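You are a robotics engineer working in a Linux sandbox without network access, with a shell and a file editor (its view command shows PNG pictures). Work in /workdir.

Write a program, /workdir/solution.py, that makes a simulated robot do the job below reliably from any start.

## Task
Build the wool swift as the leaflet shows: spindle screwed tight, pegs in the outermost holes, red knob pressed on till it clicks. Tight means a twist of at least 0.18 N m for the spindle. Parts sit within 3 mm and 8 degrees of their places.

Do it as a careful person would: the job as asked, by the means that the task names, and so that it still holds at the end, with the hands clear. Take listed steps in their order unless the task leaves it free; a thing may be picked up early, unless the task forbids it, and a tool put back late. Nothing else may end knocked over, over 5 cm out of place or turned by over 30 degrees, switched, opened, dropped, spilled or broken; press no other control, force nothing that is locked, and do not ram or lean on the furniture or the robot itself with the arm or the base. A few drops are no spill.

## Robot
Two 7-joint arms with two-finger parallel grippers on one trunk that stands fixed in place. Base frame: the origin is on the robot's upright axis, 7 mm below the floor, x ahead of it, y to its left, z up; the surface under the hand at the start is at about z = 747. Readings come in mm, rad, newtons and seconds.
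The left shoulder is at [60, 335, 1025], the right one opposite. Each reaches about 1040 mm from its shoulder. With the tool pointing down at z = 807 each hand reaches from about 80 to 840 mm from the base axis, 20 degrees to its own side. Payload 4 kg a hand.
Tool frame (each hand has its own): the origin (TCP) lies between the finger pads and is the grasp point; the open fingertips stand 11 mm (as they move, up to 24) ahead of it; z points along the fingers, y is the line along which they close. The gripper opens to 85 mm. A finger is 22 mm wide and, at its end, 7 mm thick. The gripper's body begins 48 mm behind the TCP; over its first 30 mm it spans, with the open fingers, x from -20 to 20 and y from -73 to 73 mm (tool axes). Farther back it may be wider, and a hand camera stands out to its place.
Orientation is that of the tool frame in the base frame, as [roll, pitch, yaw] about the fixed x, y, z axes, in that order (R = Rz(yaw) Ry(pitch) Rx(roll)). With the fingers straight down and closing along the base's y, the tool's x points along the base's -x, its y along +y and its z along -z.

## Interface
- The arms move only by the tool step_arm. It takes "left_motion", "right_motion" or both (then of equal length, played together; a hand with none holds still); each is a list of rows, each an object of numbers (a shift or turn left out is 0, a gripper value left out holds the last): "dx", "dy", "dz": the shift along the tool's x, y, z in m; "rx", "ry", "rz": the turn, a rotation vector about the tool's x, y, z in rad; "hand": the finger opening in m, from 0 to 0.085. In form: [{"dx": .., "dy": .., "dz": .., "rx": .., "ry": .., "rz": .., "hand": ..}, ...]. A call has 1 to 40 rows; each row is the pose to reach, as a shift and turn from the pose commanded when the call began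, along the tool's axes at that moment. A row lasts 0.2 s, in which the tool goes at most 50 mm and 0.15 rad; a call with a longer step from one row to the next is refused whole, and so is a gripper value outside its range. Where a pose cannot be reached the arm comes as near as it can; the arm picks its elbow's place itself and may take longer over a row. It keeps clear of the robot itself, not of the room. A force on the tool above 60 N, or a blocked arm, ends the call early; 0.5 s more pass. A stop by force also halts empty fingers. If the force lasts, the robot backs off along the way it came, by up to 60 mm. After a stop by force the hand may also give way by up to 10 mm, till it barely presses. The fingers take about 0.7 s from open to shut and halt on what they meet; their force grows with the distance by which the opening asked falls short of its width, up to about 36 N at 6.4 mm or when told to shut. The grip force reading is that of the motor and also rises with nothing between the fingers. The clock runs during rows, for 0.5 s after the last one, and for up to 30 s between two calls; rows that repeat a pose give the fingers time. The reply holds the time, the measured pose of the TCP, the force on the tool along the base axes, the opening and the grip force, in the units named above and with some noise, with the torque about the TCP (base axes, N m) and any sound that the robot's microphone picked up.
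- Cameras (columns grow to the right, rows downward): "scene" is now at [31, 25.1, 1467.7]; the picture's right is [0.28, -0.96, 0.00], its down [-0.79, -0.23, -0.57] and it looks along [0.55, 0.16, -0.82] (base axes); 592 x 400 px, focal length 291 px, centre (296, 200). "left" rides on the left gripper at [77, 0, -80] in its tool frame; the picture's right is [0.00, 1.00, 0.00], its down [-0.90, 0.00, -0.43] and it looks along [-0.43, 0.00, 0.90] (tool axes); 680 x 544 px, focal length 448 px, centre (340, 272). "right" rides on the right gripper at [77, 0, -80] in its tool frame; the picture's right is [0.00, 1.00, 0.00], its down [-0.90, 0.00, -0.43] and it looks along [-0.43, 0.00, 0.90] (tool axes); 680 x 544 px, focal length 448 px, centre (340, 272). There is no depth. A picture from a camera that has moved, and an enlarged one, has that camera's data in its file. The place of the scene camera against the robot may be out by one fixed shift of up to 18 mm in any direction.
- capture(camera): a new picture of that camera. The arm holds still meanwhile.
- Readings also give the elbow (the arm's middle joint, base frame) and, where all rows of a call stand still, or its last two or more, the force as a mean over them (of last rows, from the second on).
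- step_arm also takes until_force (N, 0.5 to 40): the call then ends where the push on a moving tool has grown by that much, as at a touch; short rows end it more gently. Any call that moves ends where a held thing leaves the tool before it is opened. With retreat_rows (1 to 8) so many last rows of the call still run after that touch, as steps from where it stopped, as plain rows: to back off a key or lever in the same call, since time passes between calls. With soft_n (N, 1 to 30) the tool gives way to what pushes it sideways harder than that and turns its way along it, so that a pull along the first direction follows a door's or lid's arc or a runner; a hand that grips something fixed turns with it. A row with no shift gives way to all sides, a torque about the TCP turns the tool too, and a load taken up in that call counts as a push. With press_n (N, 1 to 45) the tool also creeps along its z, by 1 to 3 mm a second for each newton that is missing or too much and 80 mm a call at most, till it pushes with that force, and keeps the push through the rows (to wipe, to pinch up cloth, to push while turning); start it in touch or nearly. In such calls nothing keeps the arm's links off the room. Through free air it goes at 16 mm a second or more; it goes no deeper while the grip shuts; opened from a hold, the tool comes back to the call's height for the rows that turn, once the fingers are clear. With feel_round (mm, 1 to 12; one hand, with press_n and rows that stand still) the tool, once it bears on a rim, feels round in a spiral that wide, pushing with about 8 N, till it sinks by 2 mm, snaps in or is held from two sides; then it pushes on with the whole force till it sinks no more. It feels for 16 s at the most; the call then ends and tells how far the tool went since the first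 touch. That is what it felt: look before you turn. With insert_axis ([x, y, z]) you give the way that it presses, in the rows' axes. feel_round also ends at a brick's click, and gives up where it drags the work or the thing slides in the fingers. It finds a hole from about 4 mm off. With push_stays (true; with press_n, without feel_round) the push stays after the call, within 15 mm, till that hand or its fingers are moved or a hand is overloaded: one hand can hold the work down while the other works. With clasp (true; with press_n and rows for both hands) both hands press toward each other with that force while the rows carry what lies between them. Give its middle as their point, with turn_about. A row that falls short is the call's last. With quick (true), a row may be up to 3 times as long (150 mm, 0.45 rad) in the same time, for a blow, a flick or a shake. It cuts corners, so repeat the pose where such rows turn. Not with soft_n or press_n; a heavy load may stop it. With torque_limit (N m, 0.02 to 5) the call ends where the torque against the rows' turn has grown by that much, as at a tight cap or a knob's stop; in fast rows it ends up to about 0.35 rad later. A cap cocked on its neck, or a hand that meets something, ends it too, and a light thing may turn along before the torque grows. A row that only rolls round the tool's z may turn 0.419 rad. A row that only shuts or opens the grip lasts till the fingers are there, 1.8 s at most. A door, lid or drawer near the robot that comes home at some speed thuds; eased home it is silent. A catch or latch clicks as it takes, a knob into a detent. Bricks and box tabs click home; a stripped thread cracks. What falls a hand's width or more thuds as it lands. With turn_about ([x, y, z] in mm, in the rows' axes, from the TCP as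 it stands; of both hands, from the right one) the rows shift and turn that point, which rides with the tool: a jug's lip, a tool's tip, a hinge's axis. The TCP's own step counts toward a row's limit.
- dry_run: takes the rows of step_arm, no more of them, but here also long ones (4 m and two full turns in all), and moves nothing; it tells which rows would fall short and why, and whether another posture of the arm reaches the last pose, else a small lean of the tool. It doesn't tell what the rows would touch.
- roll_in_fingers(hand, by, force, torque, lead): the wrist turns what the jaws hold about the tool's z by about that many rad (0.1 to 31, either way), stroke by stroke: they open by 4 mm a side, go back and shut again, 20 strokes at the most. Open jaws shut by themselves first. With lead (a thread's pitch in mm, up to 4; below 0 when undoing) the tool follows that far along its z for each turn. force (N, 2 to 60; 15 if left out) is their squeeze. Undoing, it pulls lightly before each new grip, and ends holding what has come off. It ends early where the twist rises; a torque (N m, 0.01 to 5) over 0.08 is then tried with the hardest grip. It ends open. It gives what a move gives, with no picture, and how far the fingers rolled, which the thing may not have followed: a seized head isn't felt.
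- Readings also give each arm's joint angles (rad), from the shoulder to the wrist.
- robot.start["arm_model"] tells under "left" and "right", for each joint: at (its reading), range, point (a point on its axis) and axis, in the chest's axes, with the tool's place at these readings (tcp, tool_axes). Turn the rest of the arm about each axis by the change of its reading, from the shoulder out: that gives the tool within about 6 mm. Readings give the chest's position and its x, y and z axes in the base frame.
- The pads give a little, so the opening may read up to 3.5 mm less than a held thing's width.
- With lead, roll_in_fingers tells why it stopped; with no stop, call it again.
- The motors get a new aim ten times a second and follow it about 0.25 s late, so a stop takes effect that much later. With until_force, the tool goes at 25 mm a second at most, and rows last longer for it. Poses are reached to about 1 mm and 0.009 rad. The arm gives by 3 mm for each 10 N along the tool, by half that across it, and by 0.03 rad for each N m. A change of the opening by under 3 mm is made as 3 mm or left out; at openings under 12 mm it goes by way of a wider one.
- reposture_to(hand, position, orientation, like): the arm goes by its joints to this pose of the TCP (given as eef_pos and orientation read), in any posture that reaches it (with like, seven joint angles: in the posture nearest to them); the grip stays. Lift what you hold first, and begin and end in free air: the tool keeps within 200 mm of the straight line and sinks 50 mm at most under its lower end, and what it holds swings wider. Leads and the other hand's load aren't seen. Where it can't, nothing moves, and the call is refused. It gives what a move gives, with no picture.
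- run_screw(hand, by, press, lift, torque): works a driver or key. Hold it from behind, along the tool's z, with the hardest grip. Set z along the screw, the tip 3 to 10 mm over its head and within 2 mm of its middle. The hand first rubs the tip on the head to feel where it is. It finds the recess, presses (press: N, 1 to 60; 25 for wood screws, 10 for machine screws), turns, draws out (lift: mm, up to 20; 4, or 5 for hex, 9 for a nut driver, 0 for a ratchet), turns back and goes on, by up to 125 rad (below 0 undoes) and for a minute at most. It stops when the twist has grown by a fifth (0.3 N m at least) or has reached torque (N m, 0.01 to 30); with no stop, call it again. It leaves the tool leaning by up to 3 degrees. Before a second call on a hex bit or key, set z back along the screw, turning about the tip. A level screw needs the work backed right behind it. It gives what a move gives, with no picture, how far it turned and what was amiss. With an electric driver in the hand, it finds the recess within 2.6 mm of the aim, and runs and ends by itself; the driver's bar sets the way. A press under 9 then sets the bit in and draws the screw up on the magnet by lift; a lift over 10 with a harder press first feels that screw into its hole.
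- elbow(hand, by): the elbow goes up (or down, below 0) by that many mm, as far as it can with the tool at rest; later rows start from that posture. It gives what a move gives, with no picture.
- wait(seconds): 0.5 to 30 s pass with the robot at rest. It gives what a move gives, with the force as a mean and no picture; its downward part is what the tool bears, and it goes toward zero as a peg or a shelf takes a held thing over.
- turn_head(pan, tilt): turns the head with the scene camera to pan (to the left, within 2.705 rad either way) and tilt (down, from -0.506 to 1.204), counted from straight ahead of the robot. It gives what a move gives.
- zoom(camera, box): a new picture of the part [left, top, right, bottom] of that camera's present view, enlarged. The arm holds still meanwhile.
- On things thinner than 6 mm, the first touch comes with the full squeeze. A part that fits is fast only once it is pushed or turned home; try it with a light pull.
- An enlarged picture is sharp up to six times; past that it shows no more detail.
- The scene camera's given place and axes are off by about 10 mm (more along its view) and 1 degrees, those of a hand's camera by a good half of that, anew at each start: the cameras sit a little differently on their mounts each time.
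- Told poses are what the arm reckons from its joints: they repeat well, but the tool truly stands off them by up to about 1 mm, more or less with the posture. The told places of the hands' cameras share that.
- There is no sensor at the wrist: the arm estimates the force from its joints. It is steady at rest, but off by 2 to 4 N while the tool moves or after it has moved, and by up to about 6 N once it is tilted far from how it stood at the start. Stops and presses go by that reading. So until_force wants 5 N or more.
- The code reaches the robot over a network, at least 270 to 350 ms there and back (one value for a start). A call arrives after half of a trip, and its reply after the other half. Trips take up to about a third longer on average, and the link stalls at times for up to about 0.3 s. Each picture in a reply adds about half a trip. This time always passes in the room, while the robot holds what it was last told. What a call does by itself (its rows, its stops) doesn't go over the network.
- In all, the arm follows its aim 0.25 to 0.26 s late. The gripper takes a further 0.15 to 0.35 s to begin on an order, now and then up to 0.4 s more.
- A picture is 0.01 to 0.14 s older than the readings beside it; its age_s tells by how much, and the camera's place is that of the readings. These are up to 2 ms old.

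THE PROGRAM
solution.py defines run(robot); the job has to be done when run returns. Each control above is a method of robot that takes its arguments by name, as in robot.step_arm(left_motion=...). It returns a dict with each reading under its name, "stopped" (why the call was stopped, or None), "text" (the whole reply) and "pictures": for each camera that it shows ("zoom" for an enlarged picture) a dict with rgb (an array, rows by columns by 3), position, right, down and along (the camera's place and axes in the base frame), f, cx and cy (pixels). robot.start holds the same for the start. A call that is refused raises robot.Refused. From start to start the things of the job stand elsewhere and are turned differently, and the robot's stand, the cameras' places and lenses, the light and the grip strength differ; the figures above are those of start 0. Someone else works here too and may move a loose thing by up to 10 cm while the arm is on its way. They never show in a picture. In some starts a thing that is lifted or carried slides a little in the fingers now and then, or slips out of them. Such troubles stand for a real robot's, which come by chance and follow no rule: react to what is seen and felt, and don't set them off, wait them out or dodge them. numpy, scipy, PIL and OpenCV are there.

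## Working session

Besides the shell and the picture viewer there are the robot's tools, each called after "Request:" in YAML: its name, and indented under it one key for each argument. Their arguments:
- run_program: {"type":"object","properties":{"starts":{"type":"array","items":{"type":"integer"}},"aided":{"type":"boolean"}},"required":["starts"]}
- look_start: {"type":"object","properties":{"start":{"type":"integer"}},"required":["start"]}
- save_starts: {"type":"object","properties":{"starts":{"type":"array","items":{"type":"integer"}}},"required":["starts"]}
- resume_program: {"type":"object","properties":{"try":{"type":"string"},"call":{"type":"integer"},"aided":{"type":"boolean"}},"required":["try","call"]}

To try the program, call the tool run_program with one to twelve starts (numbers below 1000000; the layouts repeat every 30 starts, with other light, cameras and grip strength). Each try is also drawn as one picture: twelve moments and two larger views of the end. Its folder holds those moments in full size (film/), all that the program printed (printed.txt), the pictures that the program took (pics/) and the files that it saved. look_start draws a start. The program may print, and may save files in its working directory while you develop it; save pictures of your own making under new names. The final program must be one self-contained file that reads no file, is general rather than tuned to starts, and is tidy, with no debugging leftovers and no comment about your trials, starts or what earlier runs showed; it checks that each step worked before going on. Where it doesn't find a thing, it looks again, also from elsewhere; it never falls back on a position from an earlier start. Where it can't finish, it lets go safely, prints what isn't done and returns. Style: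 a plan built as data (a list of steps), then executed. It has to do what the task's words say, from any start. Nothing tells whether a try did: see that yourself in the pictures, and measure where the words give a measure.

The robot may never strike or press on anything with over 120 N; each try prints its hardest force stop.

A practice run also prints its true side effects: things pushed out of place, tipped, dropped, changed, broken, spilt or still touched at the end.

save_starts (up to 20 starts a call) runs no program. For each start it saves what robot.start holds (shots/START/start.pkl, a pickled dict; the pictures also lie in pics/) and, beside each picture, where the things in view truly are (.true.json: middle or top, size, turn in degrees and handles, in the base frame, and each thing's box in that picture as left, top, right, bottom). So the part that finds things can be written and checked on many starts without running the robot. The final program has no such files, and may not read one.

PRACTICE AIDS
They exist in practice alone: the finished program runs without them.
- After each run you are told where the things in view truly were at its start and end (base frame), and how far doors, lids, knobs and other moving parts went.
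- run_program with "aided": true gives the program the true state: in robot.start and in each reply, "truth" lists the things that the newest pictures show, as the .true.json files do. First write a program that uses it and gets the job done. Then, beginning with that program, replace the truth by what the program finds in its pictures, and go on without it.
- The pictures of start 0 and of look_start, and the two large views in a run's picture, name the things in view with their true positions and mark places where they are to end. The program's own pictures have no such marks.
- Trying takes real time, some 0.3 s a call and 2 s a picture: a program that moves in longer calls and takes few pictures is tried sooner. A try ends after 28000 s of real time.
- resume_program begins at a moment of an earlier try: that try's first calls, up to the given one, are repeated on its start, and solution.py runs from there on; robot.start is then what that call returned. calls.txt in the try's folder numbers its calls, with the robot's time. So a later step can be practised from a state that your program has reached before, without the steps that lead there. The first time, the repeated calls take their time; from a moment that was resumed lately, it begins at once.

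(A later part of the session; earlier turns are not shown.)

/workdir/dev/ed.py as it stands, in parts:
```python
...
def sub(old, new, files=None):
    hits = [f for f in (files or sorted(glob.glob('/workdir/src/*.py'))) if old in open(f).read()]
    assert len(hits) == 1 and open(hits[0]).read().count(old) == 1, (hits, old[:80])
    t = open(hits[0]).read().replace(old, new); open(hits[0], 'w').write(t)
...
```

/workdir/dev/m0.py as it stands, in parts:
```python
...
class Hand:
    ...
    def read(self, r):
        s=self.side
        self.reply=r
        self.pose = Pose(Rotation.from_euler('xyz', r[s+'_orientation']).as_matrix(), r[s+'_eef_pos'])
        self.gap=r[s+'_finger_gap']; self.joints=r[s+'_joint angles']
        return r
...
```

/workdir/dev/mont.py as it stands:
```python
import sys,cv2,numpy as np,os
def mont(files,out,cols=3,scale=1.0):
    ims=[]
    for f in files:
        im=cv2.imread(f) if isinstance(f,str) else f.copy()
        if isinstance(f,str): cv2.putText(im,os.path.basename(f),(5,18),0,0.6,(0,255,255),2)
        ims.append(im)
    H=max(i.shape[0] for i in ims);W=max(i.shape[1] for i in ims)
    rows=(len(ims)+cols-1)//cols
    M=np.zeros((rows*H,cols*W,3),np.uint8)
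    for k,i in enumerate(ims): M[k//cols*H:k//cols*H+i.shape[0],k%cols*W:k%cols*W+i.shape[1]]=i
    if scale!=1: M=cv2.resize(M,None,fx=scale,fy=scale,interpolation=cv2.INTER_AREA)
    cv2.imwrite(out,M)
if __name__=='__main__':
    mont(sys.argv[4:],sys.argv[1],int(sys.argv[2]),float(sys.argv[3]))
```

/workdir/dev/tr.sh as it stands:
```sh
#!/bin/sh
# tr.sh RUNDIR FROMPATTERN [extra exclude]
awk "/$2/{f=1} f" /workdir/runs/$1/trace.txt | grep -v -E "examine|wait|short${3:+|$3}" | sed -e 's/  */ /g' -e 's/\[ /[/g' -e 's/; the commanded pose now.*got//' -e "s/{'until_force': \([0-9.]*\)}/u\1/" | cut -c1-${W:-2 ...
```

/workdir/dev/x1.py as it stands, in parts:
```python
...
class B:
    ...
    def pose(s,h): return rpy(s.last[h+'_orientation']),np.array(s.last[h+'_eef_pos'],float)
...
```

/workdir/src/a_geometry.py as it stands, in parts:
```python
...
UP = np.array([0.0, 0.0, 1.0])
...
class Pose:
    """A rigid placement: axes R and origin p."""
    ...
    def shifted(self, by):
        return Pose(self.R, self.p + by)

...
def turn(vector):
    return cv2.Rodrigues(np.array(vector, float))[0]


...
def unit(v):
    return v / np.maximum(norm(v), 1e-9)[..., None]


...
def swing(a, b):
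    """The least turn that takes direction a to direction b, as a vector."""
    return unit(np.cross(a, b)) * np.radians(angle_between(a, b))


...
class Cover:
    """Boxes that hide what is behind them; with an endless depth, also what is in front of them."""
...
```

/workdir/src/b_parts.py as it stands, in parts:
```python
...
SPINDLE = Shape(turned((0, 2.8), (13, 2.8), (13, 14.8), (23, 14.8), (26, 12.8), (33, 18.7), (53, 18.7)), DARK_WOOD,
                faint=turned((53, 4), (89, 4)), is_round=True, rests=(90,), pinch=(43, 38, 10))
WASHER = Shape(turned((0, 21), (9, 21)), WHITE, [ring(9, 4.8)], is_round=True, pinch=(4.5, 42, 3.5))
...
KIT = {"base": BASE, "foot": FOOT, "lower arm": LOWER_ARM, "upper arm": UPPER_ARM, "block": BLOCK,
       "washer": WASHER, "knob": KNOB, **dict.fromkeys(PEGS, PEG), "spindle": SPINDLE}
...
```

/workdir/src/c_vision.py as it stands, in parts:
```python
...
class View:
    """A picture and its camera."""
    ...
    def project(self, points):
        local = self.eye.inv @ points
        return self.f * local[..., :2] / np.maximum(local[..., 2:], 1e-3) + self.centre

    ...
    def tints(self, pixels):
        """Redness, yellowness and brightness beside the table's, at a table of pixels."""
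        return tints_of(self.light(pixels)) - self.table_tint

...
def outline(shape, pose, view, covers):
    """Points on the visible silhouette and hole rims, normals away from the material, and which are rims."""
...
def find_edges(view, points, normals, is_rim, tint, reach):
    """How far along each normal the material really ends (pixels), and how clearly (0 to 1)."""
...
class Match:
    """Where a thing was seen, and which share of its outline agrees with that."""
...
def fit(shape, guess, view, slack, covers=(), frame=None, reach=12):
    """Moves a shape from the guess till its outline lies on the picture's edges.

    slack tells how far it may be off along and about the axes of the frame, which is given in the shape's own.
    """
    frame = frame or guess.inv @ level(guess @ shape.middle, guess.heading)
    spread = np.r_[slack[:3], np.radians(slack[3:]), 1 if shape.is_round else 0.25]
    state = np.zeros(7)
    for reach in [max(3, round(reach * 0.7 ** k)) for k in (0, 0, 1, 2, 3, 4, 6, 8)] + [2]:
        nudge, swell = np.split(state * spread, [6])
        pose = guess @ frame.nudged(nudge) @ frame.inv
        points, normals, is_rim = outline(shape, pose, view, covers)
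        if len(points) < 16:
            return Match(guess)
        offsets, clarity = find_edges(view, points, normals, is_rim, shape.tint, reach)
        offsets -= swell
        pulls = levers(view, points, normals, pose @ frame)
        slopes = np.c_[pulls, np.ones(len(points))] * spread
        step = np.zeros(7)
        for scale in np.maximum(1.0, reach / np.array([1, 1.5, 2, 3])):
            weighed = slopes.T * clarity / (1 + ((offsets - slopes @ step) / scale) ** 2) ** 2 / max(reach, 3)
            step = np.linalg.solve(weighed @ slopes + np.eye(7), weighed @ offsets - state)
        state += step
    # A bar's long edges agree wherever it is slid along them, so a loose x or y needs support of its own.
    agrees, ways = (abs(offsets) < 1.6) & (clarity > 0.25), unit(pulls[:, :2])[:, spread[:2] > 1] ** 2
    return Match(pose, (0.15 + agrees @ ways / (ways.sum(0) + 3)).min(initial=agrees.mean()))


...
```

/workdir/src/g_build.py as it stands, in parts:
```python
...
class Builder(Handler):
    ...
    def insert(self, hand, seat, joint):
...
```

```bash
cd /workdir && W=260 dev/tr.sh 021_start13 "STEP lay" | awk '($1>=49 && $1<=58) || ($1>=100 && $1<=117) || ($1>=233 && $1<=243)'; ls runs/021_start13/film; python dev/mont.py tmp/m.png 3 0.5 runs/021_start13/fit_109_foot.jpg runs/021_start13/fit_122_foot.jpg runs/021_start13/fit_215_foot.jpg runs/021_start8/fit_110_spindle.jpg runs/021_start8/fit_134_foot.jpg runs/021_start5/film/11_1119s.png
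```

```text
49 102 see base ok 1.00 [481.7 123.4 738.4] h77.7 t0.0 d [-1.3 0. -0.2] [0. 0. -0.3] ERR [-0.3 0.4 -0.6]
53 112 step l [488.4, 158.2, 763.4] F [-0.8, 0.1, -0.7] g 52.4 u8 
56 117 step l [489.7, 157.6, 764.4] F [-0.3, 0.1, -1.4] g 30.1 
57 119 picked left [489.6 157.9 794. ] h-102.2 t0.5 twist -50/-79
58 121 step l [454.5, 144.4, 797.1] F [0.3, 1.8, 0.7] g 0.0 ['stopped in row 5 (left hand): the held thing left the tool; the commanded pose is now the measured one']
58 121 TROUBLE the left hand was stopped: stopped in row 5 (left hand): the held thing left the tool; the commanded pose is now the measured one
100 202 see foot ok 1.00 [709.4 252.9 738.7] h168.0 t0.0 d [-0.7 0.1 -0.2] [0. 0. 0.] ERR [0.4 -1.1 -0.3]
104 211 step l [655.4, 265.1, 763.8] F [-0.5, 3.0, 1.3] g 52.4 u8 
106 214 step l [655.5, 264.4, 765.1] F [-0.2, 1.6, 0.1] g 30.1 
107 216 picked left [655.5 264.2 794.7] h-11.8 t0.2 twist -3/-5
107 216 insert foot
109 219 see foot HELD FAIL 0.18 [511.4 112. 791.5] h-135.6 t0.7 d [0.8 0.2 0.7] [0. -0.1 0.1] 
109 219 see base ok 0.83 [440.6 104.8 739.1] h135.3 t0.0 d [0.3 0.5 0.4] [0. 0. 0.2] ERR [-0.4 -0.2 0.1]
111 222 see foot HELD FAIL 0.21 [441.1 104.2 770. ] h-134.5 t0.4 d [0.5 0.2 0.8] [-0. 0.2 0.1] 
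111 222 see base FAIL 0.21 [443.1 101.8 737.9] h135.1 t0.0 d [2.5 -2.9 -1.2] [0. 0. -0.2] ERR [2.1 -3.2 -1.1]
115 231 step l [402.5, 65.5, 772.8] F [-1.5, 1.6, 1.1] g 30.1 u7.0 ["stopped in row 13 (left hand): touch"]
116 233 step l [402.4, 65.5, 772.6] F [-1.4, 2.3, 1.2] g 30.1 u7.0 ["stopped in row 4 (left hand): touch"]
116 233 inserted [402.4 65.5 772.6] h45.6 t0.4 [0.5 8.3]
233 503 see foot ok 0.93 [439.5 104. 738.9] h-135.1 t0.3 d [-4.6 3.3 0.1] [0.2 -0.2 -3.3] ERR [-0.5 -1.1 -0.1]
236 512 step l [525.4, 188.9, 768.3] F [-2.2, 3.4, 1.5] g 51.7 u8 
238 515 step l [525.2, 189.6, 768.2] F [-2.0, 2.4, 0.1] g 30.1 
00_0s.png
01_18s.png
02_56s.png
03_81s.png
04_103s.png
05_135s.png
06_200s.png
07_247s.png
08_306s.png
09_369s.png
10_512s.png
11_572s.png[ WARN:0@0.015] global loadsave.cpp:275 findDecoder imread_('runs/021_start13/fit_215_foot.jpg'): can't open/read file: check file path/integrity
Traceback (most recent call last):
  File "/workdir/dev/mont.py", line 15, in <module>
    mont(sys.argv[4:],sys.argv[1],int(sys.argv[2]),float(sys.argv[3]))
    ~~~~^^^^^^^^^^^^^^^^^^^^^^^^^^^^^^^^^^^^^^^^^^^^^^^^^^^^^^^^^^^^^^
  File "/workdir/dev/mont.py", line 8, in mont
    H=max(i.shape[0] for i in ims);W=max(i.shape[1] for i in ims)
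  File "/workdir/dev/mont.py", line 8, in <genexpr>
    H=max(i.shape[0] for i in ims);W=max(i.shape[1] for i in ims)
          ^^^^^^^
AttributeError: 'NoneType' object has no attribute 'shape'
```

```bash
cd /workdir && python dev/mont.py tmp/m.png 3 0.5 runs/021_start13/fit_109_foot.jpg runs/021_start13/fit_122_foot.jpg runs/021_start13/fit_218_foot.jpg runs/021_start8/fit_110_spindle.jpg runs/021_start8/fit_134_foot.jpg runs/021_start5/film/11_1119s.png; grep -h "out of reach" runs/021_*/trace.txt | cut -c1-330; awk '$3=="r"' runs/021_start13/joints.txt | awk '{k=$12 $13 $14} $2=="step_arm" && (($12-x)^2+($13-y)^2>2500){print; x=$12;y=$13}' | cut -d' ' -f1,4- | head -50
```

```text
239 519     step r [443.0, 69.7, 902.8] F [0.3, -0.7, 0.7] g 52.4  ['right hand out of reach, approached as far as the arm can: row 17 (row 17: the arm would meet the other arm; short by 33.0 mm and 0.035 rad)']
6 -63 20 -52 92 17 76 98 | 419 -500 1037 | 117 -459 1421
17 -56 14 -64 121 -21 37 69 | 423 -198 983 | 105 -412 1435
19 -44 20 -56 114 -12 36 62 | 476 -196 982 | 155 -433 1421
21 26 32 -32 76 16 61 2 | 456 94 1010 | 261 -238 1383
24 -47 16 -28 93 7 74 108 | 418 -500 1033 | 131 -415 1431
33 -26 16 -25 98 -2 55 34 | 518 -338 1014 | 158 -384 1430
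37 -48 16 -29 92 7 74 108 | 420 -500 1035 | 131 -417 1430
44 -9 26 -30 101 4 45 41 | 513 -172 934 | 239 -365 1404
46 -50 16 -32 92 8 74 107 | 418 -500 1035 | 128 -421 1430
73 -30 15 -26 98 -3 56 36 | 510 -350 1017 | 149 -388 1432
75 4 21 -24 107 11 39 -3 | 489 -145 935 | 209 -326 1418
77 -12 13 -14 106 4 46 -4 | 507 -325 985 | 153 -355 1435
80 -44 15 -24 93 6 74 109 | 421 -500 1036 | 132 -408 1432
120 4 20 -14 104 -25 52 -63 | 444 -96 966 | 204 -325 1420
121 14 25 -10 103 -33 46 -91 | 449 -20 953 | 230 -294 1408
123 37 51 -23 75 21 58 -19 | 441 105 814 | 324 -137 1289
130 49 33 -43 99 57 68 65 | 314 97 952 | 213 -167 1381
132 37 52 -22 75 21 58 -18 | 441 104 813 | 325 -136 1288
139 14 25 -11 101 -32 47 -90 | 454 -20 953 | 234 -294 1406
141 38 51 -21 75 20 57 -17 | 440 105 814 | 322 -135 1290
148 50 32 -41 98 57 68 65 | 315 98 952 | 210 -165 1382
152 26 24 -30 87 12 58 3 | 409 65 1017 | 215 -261 1410
156 30 32 -28 77 14 60 2 | 448 104 1006 | 252 -228 1385
158 -42 15 -22 92 6 74 110 | 422 -500 1034 | 137 -408 1431
173 -24 14 -18 99 -6 56 39 | 510 -351 1016 | 151 -376 1433
175 6 20 -20 107 9 39 0 | 490 -146 936 | 204 -320 1420
177 -8 13 -10 106 3 47 -4 | 506 -325 986 | 151 -348 1435
179 -38 14 -16 93 4 74 111 | 420 -499 1036 | 137 -398 1433
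204 8 20 -9 105 -28 52 -60 | 444 -96 961 | 203 -315 1420
205 17 25 -6 104 -37 46 -87 | 449 -19 946 | 228 -285 1408
207 17 55 -17 63 15 83 -2 | 540 -126 840 | 390 -237 1269
214 94 71 32 72 38 71 -129 | 429 111 839 | 38 68 1158
229 -34 14 -10 93 3 74 113 | 420 -500 1038 | 138 -388 1434
239 38 41 -14 75 10 65 -6 | 443 70 903 | 279 -164 1343
248 -29 14 -5 93 1 74 114 | 421 -499 1034 | 145 -383 1434
256 -12 13 -3 99 -10 56 44 | 510 -351 1017 | 152 -354 1435
260 -30 14 -6 93 1 74 114 | 420 -500 1036 | 142 -384 1434
```

View /workdir/tmp/m.png

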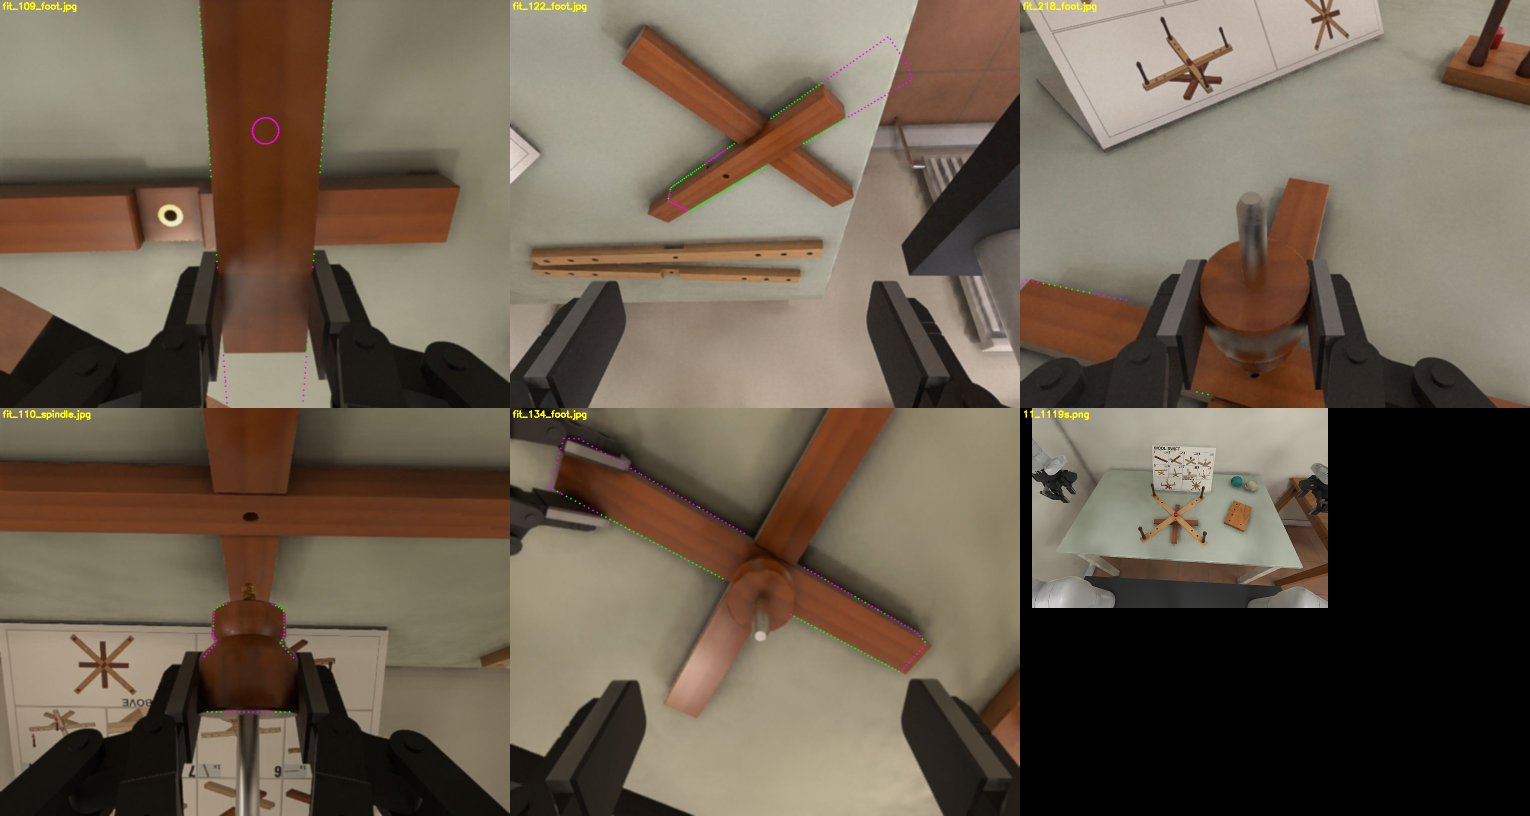

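```bash
cd /workdir && awk '$1>=228 && $1<=240' runs/021_start13/joints.txt; for s in 2 5 8; do echo $s; n=$(grep -m1 roll runs/021_start$s/joints.txt | cut -d' ' -f1); n=${n:-139}; awk -v n=$n '$1<=n && $3=="l"{l=$0} $1<=n && $3=="r"{r=$0} END{print l; print r}' runs/021_start$s/joints.txt; done; python - <<'EOF'
import glob,numpy as np
sw=[]
for f in glob.glob('/workdir/runs/021_*/joints.txt'):
    for l in open(f):
        w=l.split(); q=np.array(w[3:10],float); sw.append(q*(1 if w[2]=='l' else np.array([-1,1,-1,1,-1,1,-1])))
sw=np.array(sw); print(np.percentile(sw,[0,5,50,95,100],axis=0))
EOF
```

```text
228 step_arm r 94 68 33 72 38 72 -126 | 430 111 871 | 36 62 1177
229 step_arm r -34 14 -10 93 3 74 113 | 420 -500 1038 | 138 -388 1434
230 step_arm l 25 54 44 79 -50 91 -21 | 524 191 857 | 374 193 1270
231 step_arm l 25 54 44 79 -50 91 -21 | 524 191 858 | 373 193 1270
232 step_arm l 25 54 44 79 -50 91 -21 | 524 191 858 | 373 193 1270
234 step_arm l 25 54 44 79 -50 91 -21 | 524 191 858 | 373 193 1270
235 step_arm l 25 54 44 77 -49 92 -19 | 526 190 858 | 373 190 1269
236 step_arm l 24 62 41 79 -53 84 -15 | 525 189 768 | 403 184 1220
237 step_arm l 24 62 41 80 -53 84 -14 | 525 190 768 | 404 186 1220
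238 step_arm l 24 62 41 80 -53 84 -14 | 525 190 768 | 404 186 1220
239 step_arm r 38 41 -14 75 10 65 -6 | 443 70 903 | 279 -164 1343
240 wait r 38 41 -14 75 10 65 -6 | 443 69 903 | 279 -164 1343
2
128 step_arm l -7 48 -26 117 -58 10 -57 | 482 103 762 | 366 373 1310
138 roll_in_fingers r 57 53 40 83 -37 58 -169 | 513 -13 796 | 252 -51 1274
5
184 roll_in_fingers l 4 57 -55 91 52 61 166 | 487 46 801 | 410 315 1258
175 step_arm r -6 52 -21 109 -56 28 -44 | 486 -77 768 | 386 -373 1287
8
139 step_arm l -25 14 -7 98 -4 70 81 | 430 428 1007 | 150 378 1433
138 wait r 56 38 42 89 -28 63 23 | 490 -75 898 | 215 -117 1353
[[ -94.    -12.    -72.     38.    -71.      1.   -149.  ]
 [ -57.     13.    -34.     58.    -50.     32.   -108.  ]
 [  -1.     40.      5.     92.     -5.     56.      6.  ]
 [  61.     62.25   42.    118.     33.     80.    124.  ]
 [  94.     80.     89.    132.     56.    102.    169.  ]]
```

```bash
cd /workdir && rm dev/t[1-7].py && cat > dev/lib.py <<'EOF'
import sys,pickle,glob,os,json,functools
sys.path.insert(0,'/workdir/dev')
SRC=''.join(open(f).read() for f in sorted(glob.glob('/workdir/src/*.py')))
SRC=SRC.replace("    return Match(pose, (0.15","    globals()['LAST'] = dict(swell=swell[0], n=len(points), off=offsets, cl=clarity, pts=points)\n    return Match(pose, (0.15")
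exec(compile(SRC,'all','exec'))
from mont import mont
np.set_printoptions(precision=2,suppress=True,linewidth=200)
def records(pattern):
    for d in sorted(glob.glob('/workdir/runs/'+pattern)):
        if not os.path.exists(d+'/checks.pkl'): continue
        pics=sorted((f for f in glob.glob(d+'/pics/*.png') if '/000_' not in f),key=lambda f:int(os.path.basename(f).split('_')[0]))
        with open(d+'/checks.pkl','rb') as f:
            while True:
                try: r=pickle.load(f)
                except EOFError: break
                r['run']=os.path.basename(d); r['file']=pics[r['pic']] if r['pic']<len(pics) else None
                if r['file']: yield r
@functools.lru_cache(40)
def _pic(f):
    j=json.load(open(f[:-4]+'.json')); j['rgb']=cv2.imread(f)[...,::-1]; return j
P=lambda p: p and Pose(*p)
CC=lambda cs: [Cover(P(p),b,d) for p,b,d in cs]
def mkview(r):
    j=_pic(r['file']); v=View(j); v.rgb=j['rgb']; v.eye=P(r['eye']); v.table_tint=r['tint']; v.covers=CC(r['vcov']); return v
def err(r,pose):
    sh=KIT[r['name']]
    return min((pose@sh.middle-t['centre'] for t in r['truth']),key=norm,default=np.full(3,np.nan))
def draw(v,shape,pose,covers=(),im=None,k=2):
    if im is None: im=cv2.resize(v.rgb[...,::-1],None,fx=k,fy=k,interpolation=cv2.INTER_CUBIC)
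    p,n,r=outline(shape,pose,v,covers)
    if len(p):
        o,c=find_edges(v,p,n,r,shape.tint,2)
        for q,ok in zip(v.project(p),(abs(o)<1.6)&(c>.25)):
            cv2.circle(im,tuple(np.round(((q+.5)*k-.5)*8).astype(int)),8,(0,255,0) if ok else (255,0,255),-1,cv2.LINE_AA,3)
    return im
def crop(im,v,p,w=400,h=None,k=2):
    c=(v.project(np.array(p))+.5)*k
    return cv2.getRectSubPix(im,(w,h or w),tuple(map(float,np.round(c)+.5)))
def label(im,t): cv2.putText(im,t,(3,14),0,.5,(0,255,255),1,cv2.LINE_AA); return im
def tile(ims,cols,out='/workdir/tmp/m.png'):
    ims=ims+[0*ims[0]]*(-len(ims)%cols)
    cv2.imwrite(out,np.vstack([np.hstack(ims[i:i+cols]) for i in range(0,len(ims),cols)]))
EOF
cat runs/021_start5/pics/002_left.json | head -c 500; echo; ls runs/021_start5/pics/*.png | wc -l; cat > tmp/t.py <<'EOF'
exec(open('/workdir/dev/lib.py').read())
import collections
S=collections.defaultdict(list)
for r in records('021*'):
    sh=KIT[r['name']]; v=mkview(r)
    if not r['truth'] or r['support']<.4: continue
    g=P(r['pose']); g=g.shifted(-err(r,g)); 
    ray=unit(g@sh.middle-v.eye.p); d=(g@sh.middle-v.eye.p)@v.eye.z
    fr=g.inv@Pose(turn(swing(UP,ray)),g@sh.middle)
    if sh.is_round: m=fit(sh,g,v,(1,1,0,1,1,1),CC(r['covers']),fr,6)
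    else: m=fit(sh,g,v,(1,1,0,0,.3,1),CC(r['covers']),None,6)
    if m.support>.3: S[r['name'].rstrip(' 1234'),r['held'],int(d//80)*80].append((LAST['swell'],LAST['swell']*d/v.f,m.support,*err(r,P(r['pose']))))
for k in sorted(S): a=np.array(S[k]); print(k,len(a),np.median(a,0),a.std(0))
EOF
python tmp/t.py
```

```text
{"position": [298.4, 29.9, 1101.8], "right": [-0.0032, 1.0, -0.0009], "down": [0.9023, 0.0033, 0.4311], "along": [0.4311, 0.0007, -0.9023], "f": 448.3, "cx": 340.0, "cy": 272.0, "age_s": 0.049}
94
('base', False, 80) 4 [-0.1  -0.03  0.74  0.87 -1.19 -0.94] [0.03 0.01 0.26 1.04 2.01 0.51]
('base', False, 160) 26 [-0.13 -0.05  0.98  0.15 -0.29 -0.05] [0.2  0.09 0.11 1.36 1.25 0.33]
('base', False, 240) 6 [-0.25 -0.14  0.97  0.3  -0.09  0.01] [0.18 0.13 0.09 1.52 1.05 0.35]
('base', False, 320) 17 [-0.43 -0.34  0.99  0.3  -0.27 -0.15] [0.36 0.27 0.01 0.98 0.77 0.26]
('base', True, 80) 4 [-0.05 -0.01  0.98 -0.6  -0.36 -0.71] [0.04 0.01 0.   0.62 0.21 0.21]
('block', False, 320) 14 [-0.25 -0.19  1.    0.47 -0.79 -2.89] [0.05 0.03 0.05 0.25 0.48 0.2 ]
('foot', False, 80) 9 [ 0.05  0.02  0.99  0.81 -0.23 -0.92] [0.4  0.14 0.1  1.78 1.3  1.71]
('foot', False, 160) 10 [-0.1  -0.05  0.77  0.25 -0.15  0.5 ] [0.09 0.04 0.18 1.33 2.38 0.91]
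('foot', False, 240) 8 [-0.04 -0.02  1.    0.12 -0.39 -0.55] [0.22 0.16 0.05 1.44 1.18 0.83]
('foot', False, 320) 9 [-0.29 -0.22  0.98  0.53 -0.04  0.05] [0.31 0.23 0.05 0.92 0.97 0.49]
('foot', True, 80) 5 [-0.31 -0.06  0.99  0.18 -0.12  0.11] [0.2  0.04 0.01 0.72 0.44 0.28]
('knob', False, 160) 2 [0.44 0.18 0.96 0.47 0.31 0.38] [0.04 0.02 0.01 0.1  0.19 0.09]
('knob', False, 240) 9 [ 0.42  0.28  1.    0.74 -0.34  0.08] [0.1  0.07 0.   0.34 0.43 0.29]
('knob', False, 320) 1 [ 0.24  0.18  1.   -0.55  0.88 -0.55] [0. 0. 0. 0. 0. 0.]
('knob', True, 80) 4 [1.14 0.32 0.9  0.24 1.19 1.49] [0.08 0.02 0.06 0.29 0.39 0.42]
('lower arm', False, 80) 3 [ 0.05  0.02  1.    0.36  0.26 -0.64] [0.12 0.04 0.01 0.57 0.31 0.22]
('lower arm', False, 160) 11 [-0.07 -0.03  0.99  0.47 -0.07 -0.1 ] [0.13 0.05 0.02 0.44 0.39 0.3 ]
('lower arm', False, 240) 2 [ 0.01  0.    0.99  0.15 -0.83 -1.41] [0.01 0.01 0.01 0.34 0.29 1.14]
('lower arm', False, 320) 10 [ 0.08  0.07  0.99  0.13 -0.26 -0.26] [0.23 0.19 0.06 0.29 0.76 0.29]
('lower arm', True, 80) 4 [0.09 0.02 0.97 0.69 0.18 0.49] [0.23 0.05 0.01 0.39 0.43 0.62]
('peg', False, 160) 9 [-0.06 -0.02  0.89  0.17  0.05  0.25] [0.18 0.09 0.08 0.52 0.96 1.09]
('peg', False, 240) 35 [ 0.24  0.14  0.91  0.54 -1.44  0.11] [0.28 0.17 0.04 0.67 0.56 0.21]
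('peg', True, 80) 10 [0.3  0.08 0.95 1.74 0.85 0.23] [0.14 0.04 0.05 0.76 0.41 0.57]
('spindle', False, 160) 6 [-0.05 -0.02  0.94 -0.53 -0.41 -0.17] [0.12 0.05 0.02 0.81 0.38 1.82]
('spindle', False, 240) 3 [-0.15 -0.09  0.98  0.41 -0.82 -0.12] [0.14 0.09 0.09 0.23 0.66 0.15]
('spindle', False, 320) 1 [-0.51 -0.36  0.85  0.07 -0.21 -1.5 ] [0. 0. 0. 0. 0. 0.]
('spindle', True, 80) 9 [-0.03 -0.01  0.56  0.44 -0.36  0.03] [0.19 0.05 0.15 2.76 1.13 2.01]
('upper arm', False, 80) 8 [ 0.09  0.03  0.99  0.2   0.01 -0.13] [0.1  0.04 0.01 0.36 0.64 0.24]
('upper arm', False, 160) 5 [ 0.02  0.01  0.99  0.24  0.31 -0.1 ] [0.05 0.02 0.02 0.1  0.35 0.3 ]
('upper arm', False, 240) 4 [ 0.02  0.01  0.99  0.68 -0.02 -0.03] [0.06 0.03 0.01 0.25 0.45 0.18]
('upper arm', False, 320) 9 [ 0.08  0.07  1.    0.17  0.06 -0.07] [0.25 0.21 0.06 0.55 0.82 0.33]
('upper arm', True, 80) 4 [-0.16 -0.03  0.97 -0.06  0.14 -0.09] [0.2  0.04 0.02 0.63 0.41 0.43]
('washer', False, 160) 2 [ 1.12  0.47  0.99 -0.21 -0.64  0.36] [0.07 0.02 0.01 0.24 0.07 0.41]
('washer', False, 240) 8 [ 0.62  0.43  1.    0.4  -0.46 -0.4 ] [0.07 0.05 0.   0.22 0.46 0.44]
('washer', False, 320) 2 [ 0.39  0.28  0.96  0.49  0.27 -0.59] [0.1  0.07 0.02 0.05 0.33 0.39]
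('washer', True, 80) 4 [-0.18 -0.05  0.55  1.24  0.49  1.78] [0.49 0.14 0.11 0.55 0.27 0.78]
```

```bash
cd /workdir && cat > tmp/t.py <<'EOF'
exec(open('/workdir/dev/lib.py').read())
ims=[]
for r in records('02[01]*'):
    sh=KIT[r['name']]
    if not r['held'] or sh not in (WASHER,SPINDLE): continue
    v=mkview(r); g=P(r['guess'])
    m=fit(sh,g,v,(1,.3,1,.5,1,.3),CC(r['covers']),P(r['frame']),6)
    im=draw(v,sh,m.pose,CC(r['covers']),k=1)
    ims.append(label(crop(im,v,g@(sh.middle*.7),250,260,1),'%s %d %.2f/%.2f'%(r['run'][9:],r['n'],m.support,r['support'])))
    if sh is WASHER:
        c=unit((v.eye.p-g.p)*(1,1,0)); pts=np.array([g.p+9*UP+c*14,g.p+9*UP-c*14,g.p+4.5*UP+21*c,g.p+26*c,g.p+9*UP-28*c])
        print(r['run'],v.tints(v.project(pts)[None])[0].ravel())
tile(ims[:18],6)
EOF
python tmp/t.py
```

```text
020_start23 [ 0.05 -0.03  0.1   0.03 -0.04  0.22  0.07  0.09 -0.32  0.09  0.05 -0.45  0.03 -0.01  0.07]
020_start23 [ 0.04 -0.03  0.19  0.03 -0.04  0.28  0.07  0.1  -0.27  0.23  0.12 -0.68 -0.   -0.02  0.14]
021_start2 [ 0.04 -0.02  0.07  0.03 -0.02  0.12  0.06  0.08 -0.19  0.09  0.06 -0.41 -0.   -0.01  0.08]
021_start2 [ 0.03 -0.02 -0.    0.04 -0.03  0.05  0.07  0.09 -0.3   0.42  0.28 -1.03 -0.   -0.01 -0.02]
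021_start5 [ 0.04 -0.01  0.    0.04 -0.04  0.13  0.06  0.09 -0.27  0.19  0.1  -0.64  0.   -0.01  0.08]
021_start5 [ 0.03 -0.02 -0.06  0.04 -0.03  0.1   0.06  0.1  -0.37  0.5   0.4  -1.31  0.01 -0.02  0.01]
```

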